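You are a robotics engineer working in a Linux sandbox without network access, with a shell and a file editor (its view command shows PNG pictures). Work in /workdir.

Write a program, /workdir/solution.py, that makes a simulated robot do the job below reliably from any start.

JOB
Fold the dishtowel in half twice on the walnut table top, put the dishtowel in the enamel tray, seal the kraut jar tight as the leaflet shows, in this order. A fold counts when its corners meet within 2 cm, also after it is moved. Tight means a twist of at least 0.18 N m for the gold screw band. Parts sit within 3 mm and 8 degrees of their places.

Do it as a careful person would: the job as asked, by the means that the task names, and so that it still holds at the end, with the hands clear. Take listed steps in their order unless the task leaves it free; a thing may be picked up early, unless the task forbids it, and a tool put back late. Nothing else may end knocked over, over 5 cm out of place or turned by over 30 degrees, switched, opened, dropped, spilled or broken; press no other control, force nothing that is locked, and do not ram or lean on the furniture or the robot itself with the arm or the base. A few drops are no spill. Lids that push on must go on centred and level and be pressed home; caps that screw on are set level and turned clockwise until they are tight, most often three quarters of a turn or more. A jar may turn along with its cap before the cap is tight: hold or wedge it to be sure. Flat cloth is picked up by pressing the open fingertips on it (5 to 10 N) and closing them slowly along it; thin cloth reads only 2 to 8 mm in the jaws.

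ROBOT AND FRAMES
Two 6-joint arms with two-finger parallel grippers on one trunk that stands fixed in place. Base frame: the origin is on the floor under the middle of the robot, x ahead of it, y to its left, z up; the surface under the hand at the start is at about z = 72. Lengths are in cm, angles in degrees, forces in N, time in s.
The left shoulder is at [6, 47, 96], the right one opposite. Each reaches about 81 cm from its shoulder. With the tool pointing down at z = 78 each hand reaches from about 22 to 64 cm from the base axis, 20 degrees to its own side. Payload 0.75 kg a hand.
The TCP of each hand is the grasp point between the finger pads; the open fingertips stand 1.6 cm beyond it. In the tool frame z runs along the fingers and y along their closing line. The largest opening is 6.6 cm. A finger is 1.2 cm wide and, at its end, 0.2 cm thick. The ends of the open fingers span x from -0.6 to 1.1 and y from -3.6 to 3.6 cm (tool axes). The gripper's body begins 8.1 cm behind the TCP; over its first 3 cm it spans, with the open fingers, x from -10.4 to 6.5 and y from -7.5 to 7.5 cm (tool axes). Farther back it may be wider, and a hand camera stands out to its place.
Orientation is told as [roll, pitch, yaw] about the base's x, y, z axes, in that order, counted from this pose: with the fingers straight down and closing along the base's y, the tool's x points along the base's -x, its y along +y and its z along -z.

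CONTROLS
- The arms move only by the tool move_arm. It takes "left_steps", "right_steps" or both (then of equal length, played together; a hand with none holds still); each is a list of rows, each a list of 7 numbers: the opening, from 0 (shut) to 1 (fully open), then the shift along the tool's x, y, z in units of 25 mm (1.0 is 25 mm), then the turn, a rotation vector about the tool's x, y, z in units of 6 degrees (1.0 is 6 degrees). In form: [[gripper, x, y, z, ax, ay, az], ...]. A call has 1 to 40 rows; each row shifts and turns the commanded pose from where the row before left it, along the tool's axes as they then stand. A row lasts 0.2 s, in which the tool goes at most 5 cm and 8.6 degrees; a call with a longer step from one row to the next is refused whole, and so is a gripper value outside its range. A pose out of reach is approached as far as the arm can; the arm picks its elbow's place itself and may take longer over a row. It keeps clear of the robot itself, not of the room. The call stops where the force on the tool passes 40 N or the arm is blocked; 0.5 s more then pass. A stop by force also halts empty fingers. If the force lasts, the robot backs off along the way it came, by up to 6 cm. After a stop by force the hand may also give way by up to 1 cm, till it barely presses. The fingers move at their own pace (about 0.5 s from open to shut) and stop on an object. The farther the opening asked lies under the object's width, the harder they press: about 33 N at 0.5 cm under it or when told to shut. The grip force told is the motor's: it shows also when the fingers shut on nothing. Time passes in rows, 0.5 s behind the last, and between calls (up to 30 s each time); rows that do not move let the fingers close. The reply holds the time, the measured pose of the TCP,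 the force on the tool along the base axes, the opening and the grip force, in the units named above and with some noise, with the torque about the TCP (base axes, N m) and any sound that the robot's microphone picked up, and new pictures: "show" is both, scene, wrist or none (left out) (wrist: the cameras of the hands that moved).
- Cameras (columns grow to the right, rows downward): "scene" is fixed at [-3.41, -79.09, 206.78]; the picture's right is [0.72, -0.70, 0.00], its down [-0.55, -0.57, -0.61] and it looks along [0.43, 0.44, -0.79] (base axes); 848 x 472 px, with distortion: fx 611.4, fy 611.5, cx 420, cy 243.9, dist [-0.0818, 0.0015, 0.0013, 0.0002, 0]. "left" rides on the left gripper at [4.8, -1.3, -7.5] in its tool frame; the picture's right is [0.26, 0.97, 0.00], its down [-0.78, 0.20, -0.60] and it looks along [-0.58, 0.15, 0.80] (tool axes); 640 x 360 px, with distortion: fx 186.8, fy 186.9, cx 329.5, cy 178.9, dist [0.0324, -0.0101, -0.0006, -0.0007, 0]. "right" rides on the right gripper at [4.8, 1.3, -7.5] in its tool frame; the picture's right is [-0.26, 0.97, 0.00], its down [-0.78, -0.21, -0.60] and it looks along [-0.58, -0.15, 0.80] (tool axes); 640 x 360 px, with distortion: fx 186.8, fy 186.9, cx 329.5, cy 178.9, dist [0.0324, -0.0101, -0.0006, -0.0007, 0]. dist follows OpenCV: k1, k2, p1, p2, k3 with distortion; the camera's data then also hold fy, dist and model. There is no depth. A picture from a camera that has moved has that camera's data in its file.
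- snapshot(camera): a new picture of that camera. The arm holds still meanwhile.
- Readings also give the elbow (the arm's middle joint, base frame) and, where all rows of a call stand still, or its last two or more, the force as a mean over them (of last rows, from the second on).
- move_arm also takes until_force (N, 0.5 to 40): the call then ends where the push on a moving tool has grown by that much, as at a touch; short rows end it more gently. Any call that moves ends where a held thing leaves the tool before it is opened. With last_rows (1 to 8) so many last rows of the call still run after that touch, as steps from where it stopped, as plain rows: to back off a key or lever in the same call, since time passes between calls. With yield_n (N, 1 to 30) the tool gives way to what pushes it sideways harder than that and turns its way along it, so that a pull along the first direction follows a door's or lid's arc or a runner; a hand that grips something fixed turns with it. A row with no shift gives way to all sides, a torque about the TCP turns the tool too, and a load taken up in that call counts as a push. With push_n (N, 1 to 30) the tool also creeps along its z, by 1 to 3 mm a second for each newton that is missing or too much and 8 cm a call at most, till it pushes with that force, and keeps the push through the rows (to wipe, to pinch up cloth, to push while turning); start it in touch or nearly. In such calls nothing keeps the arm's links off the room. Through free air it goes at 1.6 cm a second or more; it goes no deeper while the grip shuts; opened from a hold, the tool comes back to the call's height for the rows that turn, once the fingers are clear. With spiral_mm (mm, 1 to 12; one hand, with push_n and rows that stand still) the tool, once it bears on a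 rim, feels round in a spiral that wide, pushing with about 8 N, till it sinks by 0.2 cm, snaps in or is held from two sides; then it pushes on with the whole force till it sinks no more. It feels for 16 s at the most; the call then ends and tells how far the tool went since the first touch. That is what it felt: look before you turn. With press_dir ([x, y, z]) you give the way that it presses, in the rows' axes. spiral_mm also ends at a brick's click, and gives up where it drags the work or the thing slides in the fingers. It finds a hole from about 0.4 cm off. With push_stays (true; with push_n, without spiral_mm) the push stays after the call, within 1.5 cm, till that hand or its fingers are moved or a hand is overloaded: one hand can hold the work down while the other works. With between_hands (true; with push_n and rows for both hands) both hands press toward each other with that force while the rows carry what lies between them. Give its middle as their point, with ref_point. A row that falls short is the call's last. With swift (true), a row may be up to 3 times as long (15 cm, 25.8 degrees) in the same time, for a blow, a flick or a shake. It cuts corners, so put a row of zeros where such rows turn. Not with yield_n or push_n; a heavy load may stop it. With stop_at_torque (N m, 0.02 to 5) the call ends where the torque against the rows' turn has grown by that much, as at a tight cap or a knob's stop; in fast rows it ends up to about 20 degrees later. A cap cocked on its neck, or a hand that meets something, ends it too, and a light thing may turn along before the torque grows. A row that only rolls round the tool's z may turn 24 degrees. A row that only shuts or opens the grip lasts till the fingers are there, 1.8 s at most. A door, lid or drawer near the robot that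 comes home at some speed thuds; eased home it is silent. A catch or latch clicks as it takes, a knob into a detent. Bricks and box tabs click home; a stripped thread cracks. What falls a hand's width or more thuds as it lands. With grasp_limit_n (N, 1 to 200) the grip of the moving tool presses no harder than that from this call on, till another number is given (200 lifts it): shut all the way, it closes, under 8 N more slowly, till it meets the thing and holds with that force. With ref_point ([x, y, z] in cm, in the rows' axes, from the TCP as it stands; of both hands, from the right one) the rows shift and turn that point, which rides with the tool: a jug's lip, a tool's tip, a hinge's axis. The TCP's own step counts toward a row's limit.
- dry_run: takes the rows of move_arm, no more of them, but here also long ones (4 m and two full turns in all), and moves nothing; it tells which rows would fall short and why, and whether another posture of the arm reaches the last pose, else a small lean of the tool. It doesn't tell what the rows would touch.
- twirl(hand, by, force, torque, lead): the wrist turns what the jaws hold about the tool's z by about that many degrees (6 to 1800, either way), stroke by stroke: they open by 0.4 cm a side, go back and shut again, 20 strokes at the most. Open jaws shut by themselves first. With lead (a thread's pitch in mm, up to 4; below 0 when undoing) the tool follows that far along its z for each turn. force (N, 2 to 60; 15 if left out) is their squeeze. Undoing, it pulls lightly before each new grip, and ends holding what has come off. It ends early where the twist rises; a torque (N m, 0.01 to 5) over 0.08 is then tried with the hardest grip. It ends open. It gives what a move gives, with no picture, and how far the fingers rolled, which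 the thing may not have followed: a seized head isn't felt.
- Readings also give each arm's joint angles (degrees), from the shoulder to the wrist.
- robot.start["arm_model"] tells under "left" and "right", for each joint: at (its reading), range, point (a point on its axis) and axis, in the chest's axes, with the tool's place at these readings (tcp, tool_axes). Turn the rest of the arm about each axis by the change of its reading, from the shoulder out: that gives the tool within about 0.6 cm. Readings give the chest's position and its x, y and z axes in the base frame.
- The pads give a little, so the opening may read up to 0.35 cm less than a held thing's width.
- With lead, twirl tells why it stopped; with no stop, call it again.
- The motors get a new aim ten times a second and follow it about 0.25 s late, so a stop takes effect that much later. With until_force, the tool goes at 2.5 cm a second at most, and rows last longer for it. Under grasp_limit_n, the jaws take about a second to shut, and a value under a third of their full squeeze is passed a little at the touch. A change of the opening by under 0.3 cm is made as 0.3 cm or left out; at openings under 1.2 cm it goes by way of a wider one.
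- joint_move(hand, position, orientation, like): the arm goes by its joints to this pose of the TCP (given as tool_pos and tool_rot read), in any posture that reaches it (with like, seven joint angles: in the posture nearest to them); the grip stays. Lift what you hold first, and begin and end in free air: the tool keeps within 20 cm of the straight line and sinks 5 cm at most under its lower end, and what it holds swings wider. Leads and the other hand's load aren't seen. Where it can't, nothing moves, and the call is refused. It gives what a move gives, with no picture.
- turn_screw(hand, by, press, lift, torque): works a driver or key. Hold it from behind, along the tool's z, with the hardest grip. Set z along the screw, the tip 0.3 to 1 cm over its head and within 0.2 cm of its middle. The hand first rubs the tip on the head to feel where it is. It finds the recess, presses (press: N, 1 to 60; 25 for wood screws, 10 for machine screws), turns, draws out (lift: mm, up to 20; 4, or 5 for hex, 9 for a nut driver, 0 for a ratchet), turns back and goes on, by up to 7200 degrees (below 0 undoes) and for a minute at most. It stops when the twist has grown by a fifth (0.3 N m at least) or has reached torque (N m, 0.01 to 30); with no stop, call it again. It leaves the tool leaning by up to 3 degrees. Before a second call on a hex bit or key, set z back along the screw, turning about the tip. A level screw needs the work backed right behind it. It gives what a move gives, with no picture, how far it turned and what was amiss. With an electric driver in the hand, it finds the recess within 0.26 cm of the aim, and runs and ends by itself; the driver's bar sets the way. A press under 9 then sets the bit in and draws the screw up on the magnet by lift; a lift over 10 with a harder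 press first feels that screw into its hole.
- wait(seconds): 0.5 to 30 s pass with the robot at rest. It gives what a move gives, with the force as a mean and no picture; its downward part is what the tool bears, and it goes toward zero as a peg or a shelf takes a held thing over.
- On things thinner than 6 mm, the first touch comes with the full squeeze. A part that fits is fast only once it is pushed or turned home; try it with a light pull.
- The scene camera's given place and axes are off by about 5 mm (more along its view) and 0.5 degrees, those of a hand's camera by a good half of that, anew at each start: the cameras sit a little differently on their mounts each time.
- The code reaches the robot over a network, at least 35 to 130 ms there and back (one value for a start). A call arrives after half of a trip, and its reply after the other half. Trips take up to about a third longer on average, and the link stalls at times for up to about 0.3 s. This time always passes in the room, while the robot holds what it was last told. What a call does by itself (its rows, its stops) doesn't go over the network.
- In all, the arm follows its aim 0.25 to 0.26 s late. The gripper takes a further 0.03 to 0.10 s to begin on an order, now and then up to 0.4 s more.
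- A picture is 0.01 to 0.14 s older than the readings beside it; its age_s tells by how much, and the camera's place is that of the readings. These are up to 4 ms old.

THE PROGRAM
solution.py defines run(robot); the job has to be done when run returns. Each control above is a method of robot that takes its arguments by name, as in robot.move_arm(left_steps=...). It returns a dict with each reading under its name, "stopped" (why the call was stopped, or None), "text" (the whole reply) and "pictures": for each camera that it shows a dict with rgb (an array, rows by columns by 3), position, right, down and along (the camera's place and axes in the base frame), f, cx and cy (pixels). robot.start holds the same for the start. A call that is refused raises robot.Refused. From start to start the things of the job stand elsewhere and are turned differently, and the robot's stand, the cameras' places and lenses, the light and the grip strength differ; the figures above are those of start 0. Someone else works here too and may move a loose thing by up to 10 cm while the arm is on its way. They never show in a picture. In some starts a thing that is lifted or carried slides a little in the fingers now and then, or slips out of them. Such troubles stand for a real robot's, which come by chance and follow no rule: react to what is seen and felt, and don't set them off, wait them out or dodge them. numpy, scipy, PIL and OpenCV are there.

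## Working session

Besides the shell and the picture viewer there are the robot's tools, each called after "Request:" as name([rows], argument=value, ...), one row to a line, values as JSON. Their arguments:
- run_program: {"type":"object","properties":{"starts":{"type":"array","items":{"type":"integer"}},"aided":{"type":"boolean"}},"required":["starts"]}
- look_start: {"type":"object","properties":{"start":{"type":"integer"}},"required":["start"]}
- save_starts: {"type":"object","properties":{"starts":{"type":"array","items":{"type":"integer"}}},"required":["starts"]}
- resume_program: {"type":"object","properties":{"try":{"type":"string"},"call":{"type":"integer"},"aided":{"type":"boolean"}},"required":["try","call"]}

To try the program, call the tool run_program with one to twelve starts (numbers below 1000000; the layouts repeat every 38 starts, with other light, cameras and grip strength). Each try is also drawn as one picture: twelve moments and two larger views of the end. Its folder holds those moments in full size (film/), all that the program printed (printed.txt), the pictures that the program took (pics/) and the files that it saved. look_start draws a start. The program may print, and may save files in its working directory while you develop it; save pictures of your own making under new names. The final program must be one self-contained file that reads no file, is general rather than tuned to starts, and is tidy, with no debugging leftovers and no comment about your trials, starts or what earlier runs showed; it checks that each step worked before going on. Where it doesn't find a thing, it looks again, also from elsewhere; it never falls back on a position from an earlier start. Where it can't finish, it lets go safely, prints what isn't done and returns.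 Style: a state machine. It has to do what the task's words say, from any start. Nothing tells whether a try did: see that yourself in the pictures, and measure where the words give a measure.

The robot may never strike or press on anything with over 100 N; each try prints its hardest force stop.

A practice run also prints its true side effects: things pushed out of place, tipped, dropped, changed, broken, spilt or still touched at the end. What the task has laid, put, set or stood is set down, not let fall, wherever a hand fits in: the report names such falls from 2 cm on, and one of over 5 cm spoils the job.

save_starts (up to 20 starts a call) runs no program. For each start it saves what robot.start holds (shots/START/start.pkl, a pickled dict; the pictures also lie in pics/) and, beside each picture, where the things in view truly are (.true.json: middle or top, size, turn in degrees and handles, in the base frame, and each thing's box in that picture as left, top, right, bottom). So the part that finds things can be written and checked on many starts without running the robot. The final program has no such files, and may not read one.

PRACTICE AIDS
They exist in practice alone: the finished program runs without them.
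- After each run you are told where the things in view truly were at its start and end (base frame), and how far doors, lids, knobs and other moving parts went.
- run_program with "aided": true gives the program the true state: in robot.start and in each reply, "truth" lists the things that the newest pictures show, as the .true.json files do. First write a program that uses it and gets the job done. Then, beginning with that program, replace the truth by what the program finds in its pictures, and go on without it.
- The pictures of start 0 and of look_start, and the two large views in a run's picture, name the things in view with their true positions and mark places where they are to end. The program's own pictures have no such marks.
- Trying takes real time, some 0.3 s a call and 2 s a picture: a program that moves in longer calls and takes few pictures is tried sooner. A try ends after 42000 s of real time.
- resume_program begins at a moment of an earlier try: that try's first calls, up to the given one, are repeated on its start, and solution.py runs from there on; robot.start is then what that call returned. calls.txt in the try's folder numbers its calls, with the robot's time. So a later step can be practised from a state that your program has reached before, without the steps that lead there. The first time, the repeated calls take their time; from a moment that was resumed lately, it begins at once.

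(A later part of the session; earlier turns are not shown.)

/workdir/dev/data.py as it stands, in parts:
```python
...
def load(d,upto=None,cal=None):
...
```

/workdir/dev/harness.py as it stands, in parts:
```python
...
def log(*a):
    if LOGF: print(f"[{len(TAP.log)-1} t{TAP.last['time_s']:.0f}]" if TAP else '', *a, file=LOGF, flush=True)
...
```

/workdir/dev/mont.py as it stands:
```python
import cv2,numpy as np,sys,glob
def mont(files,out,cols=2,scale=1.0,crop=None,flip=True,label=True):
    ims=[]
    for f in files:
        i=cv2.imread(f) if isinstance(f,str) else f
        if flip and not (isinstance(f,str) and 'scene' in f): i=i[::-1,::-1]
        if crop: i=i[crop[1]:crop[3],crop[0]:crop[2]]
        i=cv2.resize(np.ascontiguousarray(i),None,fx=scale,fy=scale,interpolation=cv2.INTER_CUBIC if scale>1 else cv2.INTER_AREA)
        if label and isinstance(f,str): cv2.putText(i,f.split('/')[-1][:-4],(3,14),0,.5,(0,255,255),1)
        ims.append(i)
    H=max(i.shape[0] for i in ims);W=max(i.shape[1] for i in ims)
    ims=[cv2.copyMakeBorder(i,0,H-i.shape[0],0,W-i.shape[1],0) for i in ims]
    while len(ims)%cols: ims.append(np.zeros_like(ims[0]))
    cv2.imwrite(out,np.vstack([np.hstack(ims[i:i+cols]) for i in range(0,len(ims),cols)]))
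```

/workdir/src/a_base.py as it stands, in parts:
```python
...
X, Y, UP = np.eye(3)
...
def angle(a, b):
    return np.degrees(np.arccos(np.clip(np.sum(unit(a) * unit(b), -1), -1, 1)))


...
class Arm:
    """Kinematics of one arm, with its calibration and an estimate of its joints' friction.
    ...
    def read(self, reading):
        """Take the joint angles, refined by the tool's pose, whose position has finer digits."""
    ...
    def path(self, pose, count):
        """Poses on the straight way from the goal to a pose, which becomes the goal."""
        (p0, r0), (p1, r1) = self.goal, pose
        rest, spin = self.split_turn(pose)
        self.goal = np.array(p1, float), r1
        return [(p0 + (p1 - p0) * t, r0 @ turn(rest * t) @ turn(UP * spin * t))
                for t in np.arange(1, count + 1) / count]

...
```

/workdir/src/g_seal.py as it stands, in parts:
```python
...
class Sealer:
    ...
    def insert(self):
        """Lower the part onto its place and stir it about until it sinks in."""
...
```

```bash
cd /workdir; sed -n '/^def carry/,/^def top_view/p' dev/cl7.py | cut -c1-260; cat dev/x13.py | cut -c1-220 | head -30; for d in runs/029_start*; do echo "== ${d#runs/}: $(head -1 $d/log.txt | cut -c1-120)"; grep "REL" $d/log.txt | sed 's/ z .*top/ top/' | cut -c1-130 | tail -5; done | head -90
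```

```text
def carry(rig,how,centre,ax):
    R=rig.right; m=reframe(); e,n=TAP.e,TAP.n; c=m-e*9.7-n*7.2
    p,g,half={'ridge':(m-e*3.2-n*7.45,e,9.7),'cross':(m-e*5.02-n*7.45,e,9.7),'loop':(m-e*19.3-n*7.3,-e,9.7),'side':(m-e*9-n*14.4,-n,7.2),'plough':(m-e*9-n*14.4,-n,7.2),'D':(m-e*3.5-n*14.4,-n,7.2)}[how]
    spin=wrap(bearing(ax)-bearing(e),180); hd=side_for(R,p,n if how=='ridge' else g,spin,centre); rel('before '+how)
    rig.move({R:[raised(R.goal,max(0,82-R.goal[0][2])),(*eased(R,up(p,9),tool_axes(hd)),JAWS)]},speed=16); depth=0
    if how in('ridge','cross'): pinch(rig,{R:(p,eased(R,up(p,0),tool_axes(hd))[1])},6.3,14,.5,1); depth=-2.5*(how=='cross')
    elif how in('plough','D'): plough(rig,R,p,-g,tilt_for(R,[up(p,0)],hd),5.2,.5); depth=-4.9
    else:
        lam=32; rig.move({R:[jaw(R,p+g*1.8,2,-g,lam,hd,6)]},speed=12,still=1); rig.settle([R],.2,2); depth=-2.6
        rig.move({R:[jaw(R,p+g*1.8,.1,-g,lam,hd,6),jaw(R,p+g*depth,.1,-g,lam,hd,6)]},speed=4,free=False,still=1,show='wrist',may_stop=True); rel('scooped')
        rig.move({R:[jaw(R,p+g*depth,.3,-g,lam,hd,x) for x in(4.8,3.6,2.4,1.2,0)]},speed=2,free=False,still=3,may_stop=True)
        if rig.stopped: rig.grip([R],0,0)
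    rig.call('snapshot',camera='right'); rel('taken'); q=p+g*depth; hh=half+(q-c)@g+(3 if how=='D' else 0); T=turn(UP*spin); g2=T@g; end=centre+T@(q-c)
    at=lambda x,z,s,l=0:jaw(R,x,z,-turn(UP*spin*s)@g,l,hd+spin*s,0)
    top=q-g*hh*.6; over=end-g2*(hh+1)
    rig.move({R:[at(q-g*.5,3.5,0,10),at(q-g*3,hh*.55,0),at(top,hh+4,0)]+[at(top+(over-top)*s,hh+4.5,s) for s in(.33,.66,1)]},speed=11,free=False,still=4,show='both',may_stop=True); TAP.e,TAP.n=T@e,T@n; rel('hanging')
    if R.width<.1: return
    lam=0 if how in('ridge','cross') else 25
    rig.move({R:[at(end-g2*x,z,1,lam*k) for x,z,k in((hh+.5,hh+.3,.2),(hh-3,hh-2.5,.5),(2.5,4.5,1),(0,1.6,1))]},speed=8,free=False,show='both',still=1); rel('down')
    if how=='cross': spread_out(rig,end,g2,hd+spin,.8,4)
    elif how=='ridge': spread_out(rig,end-T@n*0,T@n,hd+spin,.8,4)
    else: rig.move({R:[jaw(R,end,1.4,-g2,lam,hd+spin,x) for x in(1.5,3.5)]+[jaw(R,end+g2*1.5,3,-g2,lam,hd+spin,3.5),jaw(R,end+g2*2,8,-g2,0,hd+spin,JAWS)]},speed=6,free=False,show='both')
    rel('carried '+how)
def top_view(rig,h,c,dist=22):
PLAN={0:('slide','flip',5,1.3,'loop','ridge'),2:('slide','z',5,1.3,'ridge','cross'),5:('slide','flip',7.5,1.5,'ridge','loop'),6:('slide','z',7.5,1.5,'cross','ridge'),11:('slide','z',3.5,1.3,'D','ridge'),13:('slide','flip
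      3:('rim','z',6,1.3,'side','plough'),8:('rim','flip',6,1.3,'side','D'),4:('ridge','z',7.5,1.3,'side','ridge'),7:('ridge','z',7.5,1.5,'plough','side'),44:('ridge','z',5,1.3,'D','cross'),14:('slide','z',6,1.15,'ridge'
def experiment(tap):
    rig=new_rig(tap); scene,_=cached_calibration(rig); h=Handler(rig,scene); L,R=rig.arms; rig.call('snapshot',camera='scene')
    acq,how,inset,power,*carries=PLAN[START]; E=tap.T[NAMES['table']]['top'][0]-34.5; log(PLAN[START],E)
    t,ax,ay=tray_frame(h); yc=corners().mean(0)[1]; wall=max([q[1] for s in np.linspace(-1,1,9) if (q:=t+ay*11+ax*13.5*s)[0]<E+28]+[-99]); yo=float(np.clip(wall+23,yc-3,yc+1))
    if acq=='rim':
        c=t+ay*(10.7-5+20.1)-ax*4.5; fold1(rig,c-ax*5.3,bearing(ax),-1,(.8,3.6)); away(rig,L); depth,inset=rim_in(rig,inset,35)
    elif acq=='ridge':
        fold1(rig,np.array([max(35,E+4.5),yo,0]),0,-1); away(rig,L); depth,inset=ridge_in(rig,inset)
    else:
        fold1(rig,np.array([max(41,E+14),yo,0]),0,1); depth,inset=slide_in(rig,inset,38,3,2.1); away(rig,L)
    log('grip',depth,inset); s=np.sign(np.cross(TAP.e,TAP.n)[2])
    if how=='flip':
        mid=np.array([max(34,E+8)+3*(acq!='slide'),max(wall+22,-7),0]); eb=112; flip(rig,depth,inset,mid+toward(eb+90)*s*7.45,eb,power,22)
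    else:
        mid=np.array([max(38,E+11)+4*(acq!='slide'),max(wall+7,-24),0]); eb=-80; zlay(rig,depth,inset,mid+toward(eb-90)*s*7.45,eb,power,-15 if acq=='ridge' else 32,acq=='ridge')
    m=reframe(); c=m-TAP.e*9.7-TAP.n*7.2; top_view(rig,h,c); rel('folded')
    carry(rig,carries[0],np.array([max(38,E+12)+3*(acq!='slide'),max(wall+14,-16),0]),Y); carry(rig,carries[1],t,ax); top_view(rig,h,t,24); rel('end')
== 029_start0: [1 t0] ('slide', 'flip', 5, 1.3, 'loop', 'ridge') 29.5
[41 t106] hanging REL c0(+0.8,+0.2) c3(-0.8,-0.2) c2(-13.0,-2.6) c1(-12.6,+1.5) max 20.9 top 94.5 m [58.8, -39.8] e 156 w 0.23
[42 t110] down REL c0(+0.8,+0.2) c3(-0.8,-0.2) c2(+4.5,+3.2) c1(-8.4,+5.7) max 13.1 top 77.5 m [57.9, -39.4] e 156 w 0.23
[43 t113] spread REL c0(+0.8,+0.2) c3(-0.8,-0.2) c2(+4.5,+7.4) c1(-8.5,+5.4) max 13.1 top 76.8 m [57.6, -40.0] e 156 w 5.43
[44 t115] carried ridge REL c0(+0.8,+0.2) c3(-0.8,-0.2) c2(+4.1,+7.5) c1(-8.6,+5.4) max 12.9 top 76.8 m [57.5, -40.0] e 156 w 5.43
[45 t117] end REL c0(+0.8,+0.2) c3(-0.8,-0.2) c2(+4.1,+7.5) c1(-8.6,+5.4) max 12.9 top 76.8 m [57.5, -40.0] e 156 w 6.6
== 029_start11: [1 t0] ('slide', 'z', 3.5, 1.3, 'D', 'ridge') 19.5
[42 t112] hanging REL c0(-1.1,+2.1) c3(+1.1,-2.1) c2(-2.2,+6.9) c1(-2.2,+6.8) max 18.2 top 95.5 m [55.6, -35.6] e -154 w 0.43
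[43 t116] down REL c0(-2.3,+3.0) c3(+2.3,-3.0) c2(-17.5,+4.1) c1(-17.8,+4.2) max 21.3 top 77.9 m [41.6, -40.6] e -154 w 0.46
[44 t119] spread REL c0(-2.1,+3.0) c3(+2.1,-3.0) c2(-18.6,+3.8) c1(-18.8,+4.0) max 22.0 top 77.9 m [40.7, -40.9] e -154 w 5.4
[45 t121] carried ridge REL c0(-1.8,+2.9) c3(+1.8,-2.9) c2(-18.8,+3.8) c1(-19.0,+4.0) max 21.9 top 77.9 m [40.4, -41.0] e -154 w 5
[46 t123] end REL c0(-1.8,+2.9) c3(+1.8,-2.9) c2(-18.8,+3.8) c1(-19.0,+4.0) max 21.9 top 77.9 m [40.4, -41.0] e -154 w 6.58
== 029_start13: [1 t0] ('slide', 'flip', 6, 1.15, 'plough', 'loop') 19.5
[42 t102] taken REL c0(+2.4,+1.6) c3(-2.4,-1.6) c2(+0.4,+0.5) c1(+0.3,+1.1) max 5.8 top 74.7 m [30.6, -7.7] e 87 w 0.88
[43 t109] hanging REL c0(+3.6,+0.4) c3(-3.6,-0.4) c2(+0.1,+3.1) c1(+1.2,+1.4) max 7.5 top 94.9 m [34.6, -46.4] e 170 w 0.29
[44 t114] down REL c0(+4.4,+0.5) c3(-4.4,-0.5) c2(+0.3,+3.7) c1(+1.5,+1.9) max 9.0 top 76.4 m [37.4, -45.6] e 170 w 0.36
[45 t117] carried loop REL c0(+4.4,+0.5) c3(-4.4,-0.5) c2(+0.4,+3.6) c1(+1.6,+1.9) max 9.0 top 75.9 m [37.4, -45.7] e 170 w 6.59
[46 t120] end REL c0(+4.4,+0.5) c3(-4.4,-0.5) c2(+0.4,+3.6) c1(+1.6,+1.9) max 9.0 top 75.9 m [37.4, -45.7] e 170 w 6.59
== 029_start14: [1 t0] ('slide', 'z', 6, 1.15, 'ridge', 'ridge') 24.5
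[45 t123] hanging REL c0(-1.0,-1.0) c3(+1.0,+1.0) c2(+2.0,+1.9) c1(+0.2,+0.6) max 4.2 top 94.8 m [39.2, -30.0] e -26 w 0.36
[46 t127] down REL c0(-1.6,-1.7) c3(+1.6,+1.7) c2(+1.0,+4.7) c1(+1.4,+5.2) max 7.6 top 77.4 m [44.7, -35.4] e -26 w 0.36
[47 t130] spread REL c0(-1.3,-1.9) c3(+1.3,+1.9) c2(+0.5,+3.9) c1(+1.5,+3.3) max 6.1 top 77.2 m [44.0, -37.5] e -26 w 5.4
[48 t132] carried ridge REL c0(-1.3,-1.9) c3(+1.3,+1.9) c2(+0.2,+3.8) c1(+1.2,+3.1) max 6.0 top 77.7 m [43.9, -37.4] e -26 w 5.44
[49 t134] end REL c0(-1.3,-1.9) c3(+1.3,+1.9) c2(+0.2,+3.8) c1(+1.2,+3.1) max 6.0 top 77.7 m [43.9, -37.4] e -26 w 6.59
== 029_start2: [1 t0] ('slide', 'z', 5, 1.3, 'ridge', 'cross') 24.5
[43 t121] hanging REL c0(-4.9,+3.8) c3(+4.9,-3.8) c2(+1.4,+2.6) c1(+2.8,+19.6) max 23.6 top 89.6 m [32.2, -35.3] e 16 w 0.24
[44 t125] down REL c0(-1.7,+5.9) c3(+1.7,-5.9) c2(+0.8,+2.2) c1(+10.2,+19.6) max 26.9 top 76.8 m [34.2, -39.6] e 16 w 0.24
[45 t128] spread REL c0(-1.9,+6.1) c3(+1.9,-6.1) c2(+0.9,+1.9) c1(+9.7,+19.0) max 26.3 top 76.1 m [34.2, -40.2] e 16 w 5.4
[46 t130] carried cross REL c0(-1.9,+6.1) c3(+1.9,-6.1) c2(+0.9,+1.9) c1(+9.7,+19.1) max 26.4 top 76.6 m [34.2, -40.2] e 16 w 5.34
[47 t134] end REL c0(-1.9,+6.1) c3(+1.9,-6.1) c2(+0.9,+1.9) c1(+9.7,+19.1) max 26.4 top 76.6 m [34.2, -40.2] e 16 w 6.54
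== 029_start3: [1 t0] ('rim', 'z', 6, 1.3, 'side', 'plough') 24.5
[31 t94] carried side REL c0(+5.0,-0.6) c3(-5.0,+0.5) c2(+2.5,-1.1) c1(-4.0,-4.5) max 10.5 top 77.7 m [49.2, -15.4] e -90 w 6.59
[31 t94] before plough REL c0(+4.9,-1.4) c3(-4.9,+1.4) c2(+2.3,-1.5) c1(-4.7,-3.7) max 10.5 top 77.7 m [49.2, -15.4] e -81 w 6.59
[38 t110] taken REL c0(+4.9,-1.5) c3(-4.9,+1.5) c2(+2.3,-1.4) c1(-4.4,-4.0) max 10.3 top 77.0 m [49.0, -15.4] e -81 w 0.0
[39 t116] hanging REL c0(-0.1,-5.1) c3(+0.1,+5.1) c2(-0.8,-2.6) c1(-4.9,+3.5) max 10.4 top 78.8 m [49.0, -15.4] e -6 w 0.0
[40 t118] end REL c0(-0.1,-5.1) c3(+0.1,+5.1) c2(-0.8,-2.6) c1(-4.9,+3.5) max 10.4 top 78.8 m [49.0, -15.4] e -6 w 6.59
== 029_start4: [1 t0] ('ridge', 'z', 7.5, 1.3, 'side', 'ridge') 24.5
[22 t61] falling REL c0(+0.4,-5.0) c3(-0.4,+5.0) c2(-17.5,-2.6) c1(-10.7,-17.3) max 24.6 top 83.2 m [47.8, -17.6] e -97 w 0.95
[23 t64] landed REL c0(+0.5,-5.0) c3(-0.5,+5.0) c2(-8.3,+0.8) c1(-10.2,-17.3) max 24.4 top 76.2 m [47.8, -17.5] e -97 w 0.97
[25 t68] spread REL c0(+0.4,-5.7) c3(-0.4,+5.7) c2(-6.4,+1.2) c1(-9.3,-17.6) max 24.9 top 75.8 m [47.7, -17.6] e -97 w 5.42
[27 t72] folded REL c0(-1.1,-5.6) c3(+1.1,+5.6) c2(-5.9,+2.8) c1(-13.2,-14.7) max 24.8 top 75.8 m [47.6, -17.6] e -82 w 6.59
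[27 t72] before side REL c0(-1.1,-5.6) c3(+1.1,+5.6) c2(-5.9,+2.8) c1(-13.2,-14.7) max 24.8 top 75.8 m [47.6, -17.6] e -82 w 6.59
== 029_start44: [1 t0] ('ridge', 'z', 5, 1.3, 'D', 'cross') 24.5
[45 t114] hanging REL c0(+0.5,-5.4) c3(-0.5,+5.4) c2(+1.7,+9.8) c1(+11.0,+4.5) max 17.3 top 91.5 m [59.6, -36.6] e -170 w 0.4
[46 t117] down REL c0(-1.1,-5.2) c3(+1.1,+5.2) c2(+11.9,+8.4) c1(+14.2,+2.0) max 18.8 top 78.2 m [58.6, -38.7] e -170 w 0.4
[47 t120] spread REL c0(-1.4,-4.9) c3(+1.4,+4.9) c2(+17.1,+13.0) c1(+14.6,+1.6) max 25.8 top 76.6 m [58.2, -39.5] e -170 w 5.41
[48 t122] carried cross REL c0(-1.6,-4.3) c3(+1.6,+4.3) c2(+17.2,+12.9) c1(+14.7,+1.5) max 25.5 top 78.1 m [58.0, -39.6] e -170 w 
[49 t126] end REL c0(-1.6,-4.3) c3(+1.6,+4.3) c2(+17.2,+12.9) c1(+14.7,+1.5) max 25.5 top 78.1 m [58.0, -39.6] e -170 w 6.58
== 029_start5: [1 t0] ('slide', 'flip', 7.5, 1.5, 'ridge', 'loop') 24.5
[31 t83] hanging REL c0(+1.9,+0.5) c3(-1.9,-0.5) c2(-1.4,+5.8) c1(-5.4,+3.0) max 12.2 top 95.4 m [41.6, -17.4] e 90 w 0.42
[32 t87] down REL c0(+1.4,-0.1) c3(-1.4,+0.1) c2(+2.4,+4.5) c1(+1.8,+2.4) max 5.8 top 78.0 m [40.0, -7.6] e 90 w 0.42
[33 t90] spread REL c0(+1.3,+0.4) c3(-1.3,-0.4) c2(+1.8,+6.2) c1(+0.7,+4.0) max 7.3 top 77.7 m [36.8, -7.4] e 90 w 5.36
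[34 t92] carried ridge REL c0(+1.3,+0.4) c3(-1.3,-0.4) c2(+1.9,+6.2) c1(+0.6,+3.9) max 7.3 top 77.5 m [36.6, -7.4] e 90 w 5.4
[34 t92] before loop REL c0(+0.6,+1.2) c3(-0.6,-1.2) c2(-3.4,+5.6) c1(-2.5,+3.0) max 7.3 top 77.5 m [36.6, -7.4] e 42 w 5.4
== 029_start6: [1 t0] ('slide', 'z', 7.5, 1.5, 'cross', 'ridge') 24.5
[43 t121] hanging REL c0(-3.6,+2.7) c3(+3.6,-2.7) c2(+8.2,-2.2) c1(+7.4,+1.7) max 15.0 top 96.9 m [57.4, -38.4] e -170 w 0.47
[44 t126] down REL c0(-6.1,+2.9) c3(+6.1,-2.9) c2(-1.0,-2.3) c1(-2.5,+2.1) max 13.6 top 79.5 m [44.8, -41.2] e -170 w 0.5
[45 t128] spread REL c0(-6.5,+2.2) c3(+6.5,-2.2) c2(+0.1,-1.7) c1(-1.5,+2.8) max 13.8 top 77.6 m [45.3, -40.8] e -170 w 5.42
[46 t130] carried ridge REL c0(-6.6,+2.4) c3(+6.6,-2.4) c2(+0.3,-1.8) c1(-1.4,+2.7) max 14.0 top 78.4 m [45.2, -40.6] e -170 w 5.4
[47 t132] end REL c0(-6.6,+2.4) c3(+6.6,-2.4) c2(+0.3,-1.8) c1(-1.4,+2.7) max 14.0 top 78.4 m [45.2, -40.6] e -170 w 6.6
== 029_start7: [1 t0] ('ridge', 'z', 7.5, 1.5, 'plough', 'side') 24.5
[36 t86] taken REL c0(+1.1,-6.9) c3(-1.1,+6.9) c2(-11.6,-1.9) c1(-13.0,-14.1) max 24.1 top 76.4 m [48.0, -13.2] e -91 w 0.2
[37 t91] hanging REL c0(+1.0,-7.0) c3(-1.0,+7.0) c2(-10.0,-0.7) c1(-0.1,-0.8) max 14.1 top 85.8 m [48.0, -13.3] e -90 w 0.16
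[38 t95] down REL c0(+1.0,-7.0) c3(-1.0,+7.0) c2(-10.0,-0.8) c1(-1.8,-4.8) max 14.2 top 78.5 m [48.0, -13.4] e -90 w 0.16
[39 t98] carried plough REL c0(+1.4,-7.2) c3(-1.4,+7.2) c2(-10.4,-0.7) c1(-2.3,-4.8) max 14.7 top 78.3 m [47.8, -13.8] e -90 w 6.5
[39 t98] before side REL c0(+6.8,-2.7) c3(-6.8,+2.7) c2(-5.1,-9.1) c1(+2.8,-4.5) max 14.7 top 78.3 m [47.8, -13.8] e -147 w 6.59
== 029_start8: [1 t0] ('rim', 'flip', 6, 1.3, 'side', 'D') 24.5
[41 t94] taken REL c0(+0.4,-2.4) c3(-0.4,+2.4) c2(+3.6,+3.0) c1(+1.7,+5.1) max 7.7 top 75.8 m [44.2, -8.4] e 87 w 0.36
[42 t102] hanging REL c0(-1.2,-2.4) c3(+1.2,+2.4) c2(+3.3,+0.2) c1(+2.2,+5.2) max 8.3 top 89.8 m [60.9, -54.4] e 6 w 0.32
[43 t106] down REL c0(+1.6,-1.5) c3(-1.6,+1.5) c2(+1.7,+2.1) c1(-0.7,+2.5) max 4.9 top 78.4 m [65.1, -54.0] e 6 w 0.34
[44 t109] carried D REL c0(+1.4,-1.8) c3(-1.4,+1.8) c2(+2.0,+1.5) c1(-1.0,+2.3) max 4.8 top 77.5 m [66.3, -54.2] e 6 w 6.6
[45 t111] end REL c0(+1.4,-1.8) c3(-1.4,+1.8) c2(+2.0,+1.5) c1(-1.0,+2.3) max 4.8 top 77.5 m [66.3, -54.2] e 6 w 6.6
```

```bash
cd /workdir; cat > dev/cw.py <<'E'
import pickle,sys,numpy as np
d=sys.argv[1]; a,b=map(int,sys.argv[2:4])
L=pickle.load(open(f'/workdir/runs/{d}/log.pkl','rb'))
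for i in range(a,min(b+1,len(L))):
    n,k,r,_=L[i]
    if 'time_s' not in r: continue
    T={t['name']:t for t in r.get('truth') or []}
    c=T.get('dishtowel',{}).get('own_corners')
    print(i,n[:4],r['time_s'],*[f"{s[0]}{r[s+'_tool_pos']} w{r[s+'_gripper_width']} F{np.round(r[s+'_wrist_force']).astype(int).tolist()}" for s in (sys.argv[4:] or ('left','right')) if s+'_tool_pos' in r],c and [x[:2] for x in c],(r.get('stopped') or '')[:40])
E
python3 dev/cw.py 030_start0 7 17; python3 dev/cw.py 030_start8 7 19;  python3 dev/cw.py 030_start6 7 14; python3 - <<'E'
import sys,glob; sys.path.insert(0,'dev')
from mont import *
fs=[]
for s in (0,8,6):
    l=sorted(glob.glob(f'runs/030_start{s}/pics/*left.png')); r=sorted(glob.glob(f'runs/030_start{s}/pics/*right.png'))
    fs+=[l[2],r[2]]
mont(fs,'v/a.png',2,0.8)
E
```

```text
7 move 17.5 l[50.61, 9.35, 76.53] w6.0 F[-12, 11, -2] r[50.64, -20.56, 76.52] w6.0 F[-10, -5, -1] [[35.7, 15.8], [35.7, -24.4], [65.5, -25.4], [65.4, 14.9]] 
8 move 19.7 l[50.53, 9.38, 73.68] w5.94 F[2, 0, 13] r[50.71, -20.72, 73.69] w6.01 F[4, 3, 14] [[35.7, 15.8], [35.7, -24.4], [65.5, -25.4], [65.3, 14.9]] 
9 move 27.2 l[50.08, 9.24, 73.53] w0.0 F[6, -7, 16] r[50.69, -20.77, 73.68] w0.53 F[7, 4, 14] [[38.2, 15.8], [38.1, -24.4], [62.5, -26.5], [67.0, 13.1]] 
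10 move 29.2 l[50.46, 9.52, 74.82] w0.0 F[3, -4, -7] r[50.71, -20.6, 75.09] w0.21 F[14, 8, -7] [[38.4, 15.9], [38.1, -24.3], [62.6, -26.6], [67.0, 13.1]] 
11 move 30.6 l[50.54, 9.49, 75.12] w6.01 F[0, -1, -6] r[50.68, -20.59, 75.11] w0.21 F[13, 7, -8] [[38.4, 15.9], [38.1, -24.3], [62.6, -26.6], [67.0, 13.1]] 
12 move 32.7 l[50.42, 9.41, 73.68] w5.94 F[9, -8, 21] r[50.65, -20.6, 75.15] w0.21 F[13, 8, -7] [[38.3, 15.9], [38.1, -24.3], [62.6, -26.6], [67.0, 13.1]] 
13 move 35.3 l[49.97, 9.31, 73.57] w0.84 F[-2, 1, 22] r[50.63, -20.52, 75.21] w0.21 F[11, 7, -7] [[41.8, 16.9], [37.7, -23.1], [62.9, -25.2], [61.7, 14.8]] 
14 move 37.9 l[50.5, 9.38, 75.15] w0.26 F[18, -18, -6] r[50.61, -20.51, 75.26] w0.21 F[10, 7, -6] [[43.9, 17.5], [37.7, -22.3], [62.9, -25.2], [61.9, 14.8]] 
15 move 40.3 l[50.64, 9.55, 88.78] w0.26 F[1, -3, -6] r[50.62, -20.74, 88.67] w0.21 F[-1, 1, -7] [[46.2, 16.2], [49.2, -21.0], [50.2, -24.5], [51.6, 11.6]] 
16 move 44.1 l[27.64, 8.61, 88.34] w0.26 F[8, -16, -2] r[27.4, -22.31, 88.66] w0.2 F[8, 12, -2] [[22.7, 15.6], [25.3, -21.8], [26.5, -26.2], [27.3, 10.8]] 
17 move 47.8 l[43.85, 7.86, 74.52] w0.26 F[-14, 12, 6] r[44.05, -22.26, 74.45] w0.21 F[-11, -4, 3] [[37.5, 16.1], [31.1, -22.9], [31.5, -26.4], [31.7, 12.1]] 
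7 move 17.0 l[50.07, 4.46, 75.92] w6.0 F[-11, 9, -1] r[49.04, -26.11, 75.99] w6.0 F[-3, -3, 0] [[34.2, 10.0], [34.0, -30.2], [63.7, -31.4], [63.9, 8.9]] 
8 move 18.3 l[50.22, 4.28, 76.11] w6.0 F[6, -5, -1] r[49.15, -26.21, 75.99] w6.0 F[4, 2, -2] [[34.2, 10.0], [34.0, -30.2], [63.7, -31.4], [63.9, 8.9]] 
9 move 19.5 l[50.23, 4.27, 76.12] w6.0 F[6, -5, -2] r[49.18, -26.29, 76.27] w6.0 F[10, 4, -2] [[34.2, 10.0], [34.0, -30.2], [63.7, -31.4], [63.9, 8.9]] 
10 move 21.7 l[50.2, 4.22, 73.79] w5.93 F[13, -8, 17] r[49.21, -26.2, 73.66] w6.0 F[9, 5, 13] [[34.3, 10.0], [34.0, -30.2], [63.7, -31.4], [63.8, 8.9]] 
11 move 29.7 l[49.5, 4.06, 73.54] w0.0 F[-2, -1, 21] r[49.19, -26.23, 73.65] w0.66 F[-4, -2, 12] [[36.7, 9.9], [36.4, -30.4], [60.7, -32.5], [65.8, 7.0]] 
12 move 31.7 l[50.14, 4.26, 74.68] w0.0 F[7, -6, -7] r[48.99, -26.26, 74.66] w0.2 F[12, 6, -8] [[37.1, 10.1], [36.2, -30.1], [60.9, -32.8], [66.3, 6.7]] 
13 move 33.1 l[50.11, 4.3, 74.74] w5.98 F[4, -3, -6] r[48.97, -26.27, 74.69] w0.2 F[12, 7, -8] [[37.1, 10.1], [36.2, -30.1], [60.9, -32.8], [66.3, 6.7]] 
14 move 35.3 l[50.25, 4.28, 73.73] w5.88 F[10, -9, 22] r[48.95, -26.25, 74.75] w0.2 F[10, 5, -9] [[37.3, 10.0], [36.2, -30.1], [60.9, -32.9], [66.3, 6.7]] 
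15 move 38.2 l[49.74, 4.18, 73.58] w0.24 F[8, -9, 24] r[48.88, -26.18, 74.79] w0.2 F[10, 6, -7] [[42.1, 11.8], [36.0, -27.4], [60.9, -31.9], [62.7, 8.2]] 
16 move 40.4 l[49.89, 4.11, 74.48] w0.22 F[0, -2, -7] r[48.87, -26.18, 74.84] w0.2 F[10, 5, -7] [[42.3, 11.7], [36.0, -27.5], [60.9, -31.9], [62.7, 8.1]] 
17 move 42.8 l[49.97, 3.96, 88.45] w0.22 F[-3, 0, -7] r[49.21, -26.55, 88.3] w0.2 F[1, 2, -8] [[50.0, 10.2], [48.5, -29.1], [49.2, -31.1], [55.8, 7.7]] 
18 move 47.2 l[22.09, 4.71, 88.55] w0.22 F[8, -18, -2] r[26.62, -26.09, 88.27] w0.2 F[8, 13, -3] [[20.5, 11.0], [24.8, -28.2], [26.3, -30.0], [26.2, 9.4]] 
19 move 50.8 l[38.43, 6.72, 74.84] w0.24 F[-10, 7, 10] r[42.78, -23.29, 74.23] w0.2 F[-8, -2, 6] [[28.2, 12.2], [30.1, -27.7], [30.7, -29.1], [30.2, 10.4]] 
7 move 17.0 l[46.09, 9.37, 76.36] w6.0 F[2, -3, -1] r[46.94, -21.14, 76.41] w6.0 F[-8, -5, -1] [[30.7, 14.3], [32.5, -25.8], [62.2, -25.6], [60.4, 14.6]] 
8 move 18.1 l[46.3, 9.21, 76.42] w6.0 F[-7, 7, 0] r[47.11, -21.12, 76.54] w6.0 F[-4, -2, -1] [[30.7, 14.3], [32.5, -25.8], [62.2, -25.6], [60.4, 14.6]] 
9 move 20.4 l[46.35, 9.08, 73.73] w6.0 F[8, -8, 16] r[47.16, -21.18, 73.73] w6.0 F[3, 2, 14] [[31.0, 14.4], [32.5, -25.9], [62.2, -25.6], [60.4, 14.5]] 
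10 move 27.8 l[46.31, 9.12, 73.73] w0.75 F[6, -7, 15] r[47.19, -21.26, 73.71] w0.62 F[-1, 0, 15] [[33.3, 14.4], [35.0, -25.8], [59.9, -25.8], [58.2, 14.3]] 
11 move 29.8 l[46.26, 9.15, 75.07] w0.2 F[8, -7, -7] r[47.2, -21.01, 74.93] w0.2 F[14, 8, -8] [[33.2, 14.5], [34.9, -25.7], [59.9, -25.9], [58.1, 14.3]] 
12 move 32.2 l[46.17, 9.38, 88.49] w0.2 F[-2, 0, -7] r[47.09, -21.33, 88.46] w0.2 F[-1, 2, -8] [[47.3, 14.6], [47.0, -24.3], [47.7, -25.9], [47.1, 12.7]] 
13 move 36.1 l[24.37, 10.11, 88.42] w0.2 F[9, -15, -1] r[24.45, -20.69, 88.56] w0.2 F[8, 11, -2] [[22.8, 15.4], [22.2, -24.3], [23.9, -25.5], [23.1, 13.3]] 
14 move 39.8 l[40.92, 10.23, 74.18] w0.2 F[-12, 10, 4] r[41.02, -20.57, 74.34] w0.2 F[-10, -5, 5] [[27.9, 15.7], [28.1, -24.0], [28.8, -25.2], [28.0, 13.6]] 
```

View /workdir/v/a.png

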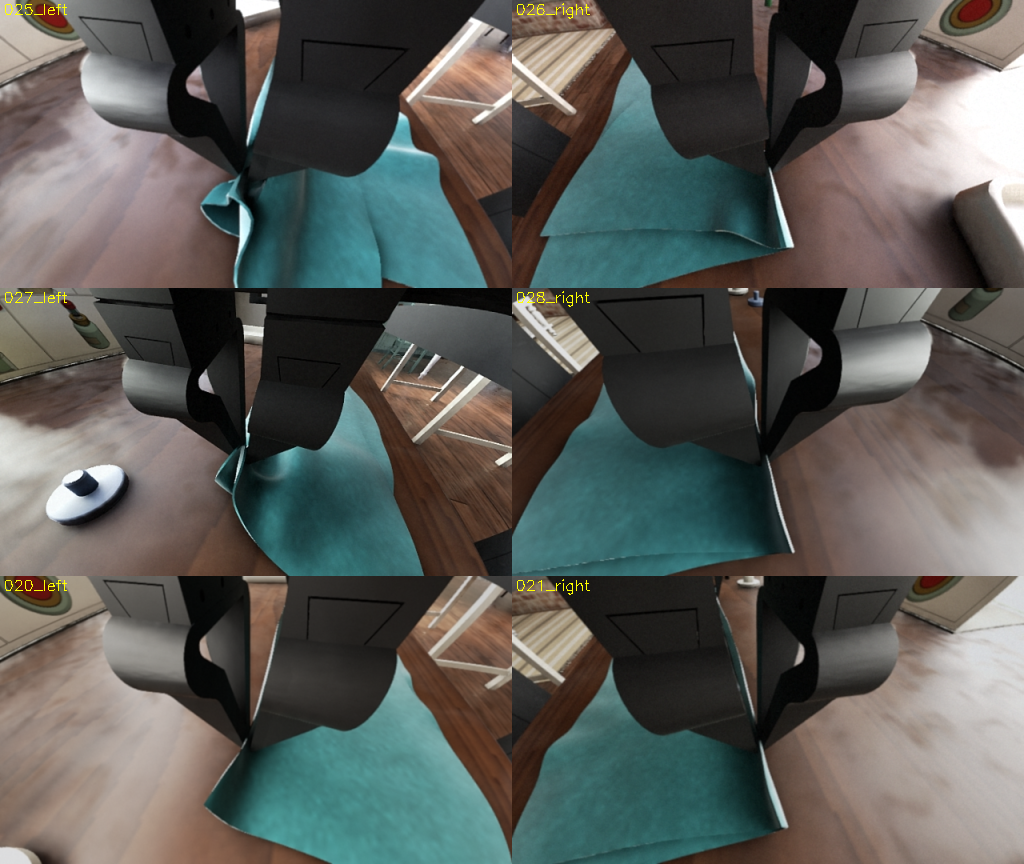

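```bash
cd /workdir; cat dev/data.py | head -40; cat dev/src.py; cat > dev/roll.py <<'E'
import pickle,sys,glob,numpy as np
from src import *
np.set_printoptions(precision=2,suppress=True)
for d in sorted(glob.glob('/workdir/runs/%s_start*'%sys.argv[1])):
    L=pickle.load(open(d+'/log.pkl','rb')); cal=pickle.load(open(d+'/cal.pkl','rb'))
    arms=[Arm(n,L[0][2]) for n in('left','right')]
    for a,c in zip(arms,cal): a.offsets,a.sag,a.mount=c
    i=next(i for i,l in enumerate(L) if 'grasp_limit_n' in l[1]); o=[]
    for a in arms:
        s=''
        for j in(i-2,i-1,i,i+1):
            a.read(L[j][2]); p,R=a.pose; s+=f" {np.degrees(R[2,1])*np.sign(R[0,1]):+.1f}"
            if j==i-1: s+=f"(z{(p+1.6*R[:,2])[2]-72:.2f} F{a.force[2]:.0f})"
            if j==i: s+=f"(w{a.width:.2f})"
        o.append(f"x{p[0]:.0f} tilt{angle(R[:,2],-UP):.0f}"+s+f" w{a.width:.2f}")
    print(d.split('start')[1].rjust(2),' | '.join(o))
E
cd dev; python3 roll.py 030
```

```text
exec(open('/workdir/dev/src.py').read())
NAMES=dict(weight='stoneware pickle weight',gasket='orange jar gasket',lid='white airlock lid',band='gold screw band',bung='black rubber bung',chamber='clear airlock chamber',bell='green airlock bell',cap='red airlock cap',jar='kraut jar',board='airlock parts board',tray='enamel tray',towel='dishtowel',leaflet='kraut jar leaflet',table='walnut table top')
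SURVEYS={s:f'/workdir/runs/020_start{s}' for s in(0,1,2,7,9,11,15,18,20,22,29,34)}; SURVEYS.update({s:f'/workdir/runs/013_start{s}' for s in(6,8,10,13)}); SURVEYS.update({s:f'/workdir/runs/009_start{s}' for s in(3,4,5,14)})
def load(d,upto=None,cal=None):
    L=pickle.load(open(d+'/log.pkl','rb')); s=int(d.split('start')[-1].split('_')[0]); arms=[Arm(n,L[0][2]) for n in('left','right')]
    f=d+'/cal.pkl' if os.path.exists(d+'/cal.pkl') else f'/workdir/dev/cal/{s}.pkl'
    for a,c in zip(arms,pickle.load(open(f,'rb'))): a.offsets,a.sag,a.mount=c
    views=[];T={}
    for i,e in enumerate(L[:upto]):
        r=e[2]
        for t in r.get('truth') or []: T[t['name']]=t
        if 'left_tool_pos' in r:
            for a in arms: a.read(r)
        for a in arms:
            if a.name in (r.get('pictures') or {}): v=View(r['pictures'][a.name],a); v.call=i; v.T={k:T[n] for k,n in NAMES.items() if n in T}; views.append(v)
    for a in arms:
        if any(v.arm is a for v in views): balance_white(a,views[:30])
    return arms,views,{k:T[n] for k,n in NAMES.items() if n in T}
def draw(v,bodies,c=None,r=60,k=4,others=()):
    p=v.project(bodies[0].middle if c is None else c); M=np.array([[-k,0,k*(r+p[0])],[0,-k,k*(r+p[1])]],float)
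    im=cv2.warpAffine(v.rgb,M,(int(2*r*k),int(2*r*k)),flags=cv2.INTER_CUBIC)
    for b in bodies:
        P=b.edges(v,list(bodies)+list(others))[0]
        for q in v.project(P)@M[:,:2].T+M[:,2]: cv2.circle(im,(int(round(q[0])),int(round(q[1]))),1,(255,0,255),-1)
    return im[...,::-1]
def sheet(ims,n=4,f='v/a.png'):
    ims=list(ims); ims+=[ims[0]*0]*(-len(ims)%n); cv2.imwrite(f,np.vstack([np.hstack(ims[i:i+n]) for i in range(0,len(ims),n)]))
def profile(pairs,r1,z0,z1,st=.02,others=()):
    """pairs: (body, view). mean edginess over (r,z) on the half facing the eye and the far half"""
    R=np.arange(.1,r1,st);Z=np.arange(z1,z0,-st); acc=np.zeros((2,len(Z),len(R))); n=acc*0
    for b,v in pairs:
        f=unit(np.cross(b.axis,np.cross(v.eye-b.foot,b.axis))); s=np.cross(b.axis,f)
        for th in np.arange(0,6.28,.2):
            P=b.foot+Z[:,None,None]*b.axis+R[None,:,None]*(np.cos(th)*f+np.sin(th)*s); px,nn=v.normals(P,np.cos(th)*s-np.sin(th)*f)
            ok=v.shows(px); k=int(np.cos(th)<0); e=v.edginess(px,nn); acc[k]+=np.minimum(e/(1-e),5)*ok; n[k]+=ok
    return acc/(n+1),R,Z
def show_profile(pairs,r1,z0,z1,st=.02,k=2):
    A,R,Z=profile(pairs,r1,z0,z1,st); A=A/A.max((1,2),keepdims=True); im=np.stack([A[0],(A[0]*A[1])**.5,A[1]],-1)**1.5
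    im=cv2.resize((im*255).astype(np.uint8),None,fx=k,fy=k,interpolation=cv2.INTER_CUBIC)
    for ring in pairs[0][0].rings:
import glob,pickle,sys,time,os
exec(''.join(open(f).read() for f in sorted(glob.glob('/workdir/src/[a-y]_*.py'))))
np.set_printoptions(precision=2,suppress=True,linewidth=190)
def log(*a): pass
 0 x51 tilt5 +2.2 +2.1(z0.34 F13) +1.9(w0.00) +2.1 w0.00 | x51 tilt0 +0.2 -0.0(z0.16 F14) -0.0(w0.53) +0.3 w0.21
11 x41 tilt0 -0.1 -0.1(z-0.01 F12) -0.3(w0.50) +0.0 w0.19 | x41 tilt0 -0.0 +0.1(z0.10 F10) +0.1(w0.62) -0.0 w0.19
13 x41 tilt0 -0.0 -0.3(z-0.03 F12) -0.2(w1.43) -0.2 w0.21 | x41 tilt0 +0.0 +0.1(z0.05 F11) -0.0(w1.60) +0.1 w0.21
14 x47 tilt0 +0.0 +0.1(z-0.07 F15) -0.2(w0.65) -0.1 w0.22 | x47 tilt0 +0.0 -0.2(z0.06 F13) -0.1(w0.43) -0.1 w0.22
 2 x44 tilt0 -0.1 +0.1(z0.16 F14) +0.0(w0.54) +0.2 w0.21 | x42 tilt0 +0.1 +0.3(z0.22 F14) +0.4(w0.60) -0.2 w0.21
 3 x46 tilt0 +0.2 -0.1(z0.04 F13) -0.3(w0.21) +0.2 w0.21 | x45 tilt0 -0.2 -0.1(z-0.05 F11) -0.1(w0.74) +0.2 w0.19
 4 x46 tilt0 +0.0 +0.3(z0.29 F18) +0.3(w0.21) +0.0 w0.21 | x46 tilt0 +0.1 +0.3(z0.23 F15) +0.2(w0.65) +0.0 w0.21
44 x46 tilt0 +0.1 -0.1(z0.11 F14) +0.0(w0.85) +0.0 w0.22 | x47 tilt0 +0.2 +0.2(z0.17 F12) +0.1(w0.70) +0.1 w0.21
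 5 x43 tilt0 -0.1 +0.5(z0.35 F14) +0.4(w0.68) -0.0 w0.18 | x44 tilt0 +0.4 +0.1(z0.27 F15) +0.2(w0.72) -0.1 w0.20
 6 x46 tilt0 +0.1 +0.1(z0.23 F16) +0.0(w0.75) +0.1 w0.20 | x47 tilt0 +0.2 +0.0(z0.22 F14) -0.0(w0.62) +0.2 w0.20
 7 x44 tilt0 -0.2 +0.4(z0.23 F14) +0.2(w0.62) +0.1 w0.20 | x43 tilt0 -0.2 +0.6(z0.30 F12) +0.2(w0.66) -0.1 w0.20
 8 x50 tilt17 +4.6 +4.5(z0.93 F17) +3.7(w0.00) +4.5 w0.00 | x49 tilt0 +0.3 +0.4(z0.48 F13) +0.2(w0.66) -0.0 w0.20
```

```bash
cd /workdir; python3 dev/cw.py 030_start2 46 50 right| cut -c1-70; python3 dev/cw.py 030_start5 40 44 right | cut -c1-70; python3 dev/cw.py 030_start4 41 45 right | cut -c1-70; python3 dev/cw.py 030_start11 46 50 right | cut -c1-70; python3 - <<'E'
import pickle
for s,i in((2,48),(5,42),(7,42),(4,43)):
    L=pickle.load(open(f'runs/030_start{s}/log.pkl','rb')); print(s,L[i][2]['right_joint angles'],len(L[i][1]['right_steps']),L[i][2]['stopped'])
import sys,glob; sys.path.insert(0,'dev')
from mont import *
fs=[]
for s in (4,5):
    r=sorted(glob.glob(f'runs/030_start{s}/pics/*right.png')); fs+=r[-10:-2]
mont(fs,'v/a.png',4,0.6)
E
```

```text
46 move 119.4 r[36.16, -27.9, 77.39] w5.97 F[-1, 0, -3] [[29.1, -8.7],
47 move 120.6 r[36.27, -28.19, 77.51] w5.97 F[4, 0, -6] [[29.1, -8.7],
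48 move 122.8 r[36.63, -27.93, 74.79] w5.94 F[0, -4, 8] [[29.1, -8.7],
50 move 127.6 r[36.38, -25.96, 73.64] w0.66 F[-1, 3, 10] [[29.1, -7.6]
40 move 101.0 r[36.11, -26.76, 77.2] w6.0 F[6, 3, -2] [[28.9, -7.2], [
41 move 102.3 r[36.24, -27.06, 77.14] w6.0 F[4, 0, -4] [[28.9, -7.2], 
42 move 104.4 r[36.55, -26.51, 74.59] w6.0 F[4, 2, -1] [[28.9, -7.2], 
44 move 109.1 r[35.89, -25.34, 73.31] w0.74 F[3, 3, 7] [[28.9, -6.9], 
41 move 106.2 r[34.56, -25.45, 77.69] w5.97 F[4, 2, -3] [[26.0, -6.5],
42 move 107.4 r[34.65, -25.82, 77.67] w5.97 F[2, 0, -2] [[26.0, -6.5],
43 move 110.2 r[34.01, -21.42, 75.0] w5.97 F[-6, -5, 7] [[25.9, -6.1],
45 move 113.5 r[34.3, -23.48, 73.99] w0.46 F[0, 4, 10] [[25.8, -6.0], 
46 move 128.4 r[33.25, -27.9, 77.93] w6.0 F[-1, 0, -3] [[25.8, -9.1], 
47 move 129.6 r[33.52, -28.08, 78.02] w6.0 F[5, 0, -3] [[25.8, -9.1], 
48 move 132.4 r[33.33, -23.71, 75.4] w6.0 F[-7, -5, 6] [[25.8, -8.4], 
50 move 135.6 r[33.64, -25.77, 74.47] w0.48 F[4, 6, 10] [[25.7, -8.1],
2 [16.4, 28.7, 0.0, 127.7, 67.4, 31.6, -40.8] 11 stopped in row 8 (right hand): the force on the tool passed its limit at 55 N (the readings are from after the stop); the commanded pose is now the measured one
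5 [19.5, 29.2, 0.0, 125.8, 63.4, 30.7, -38.8] 11 stopped in row 8 (right hand): the force on the tool passed its limit at 52 N (the readings are from after the stop); the commanded pose is now the measured one
7 [20.0, 27.4, 0.0, 130.2, 69.6, 32.6, -44.9] 12 stopped in row 8 (right hand): the force on the tool passed its limit at 48 N (the readings are from after the stop); the commanded pose is now the measured one
4 [27.4, 30.1, 0.0, 123.5, 64.0, 33.2, -38.5] 11 None
```

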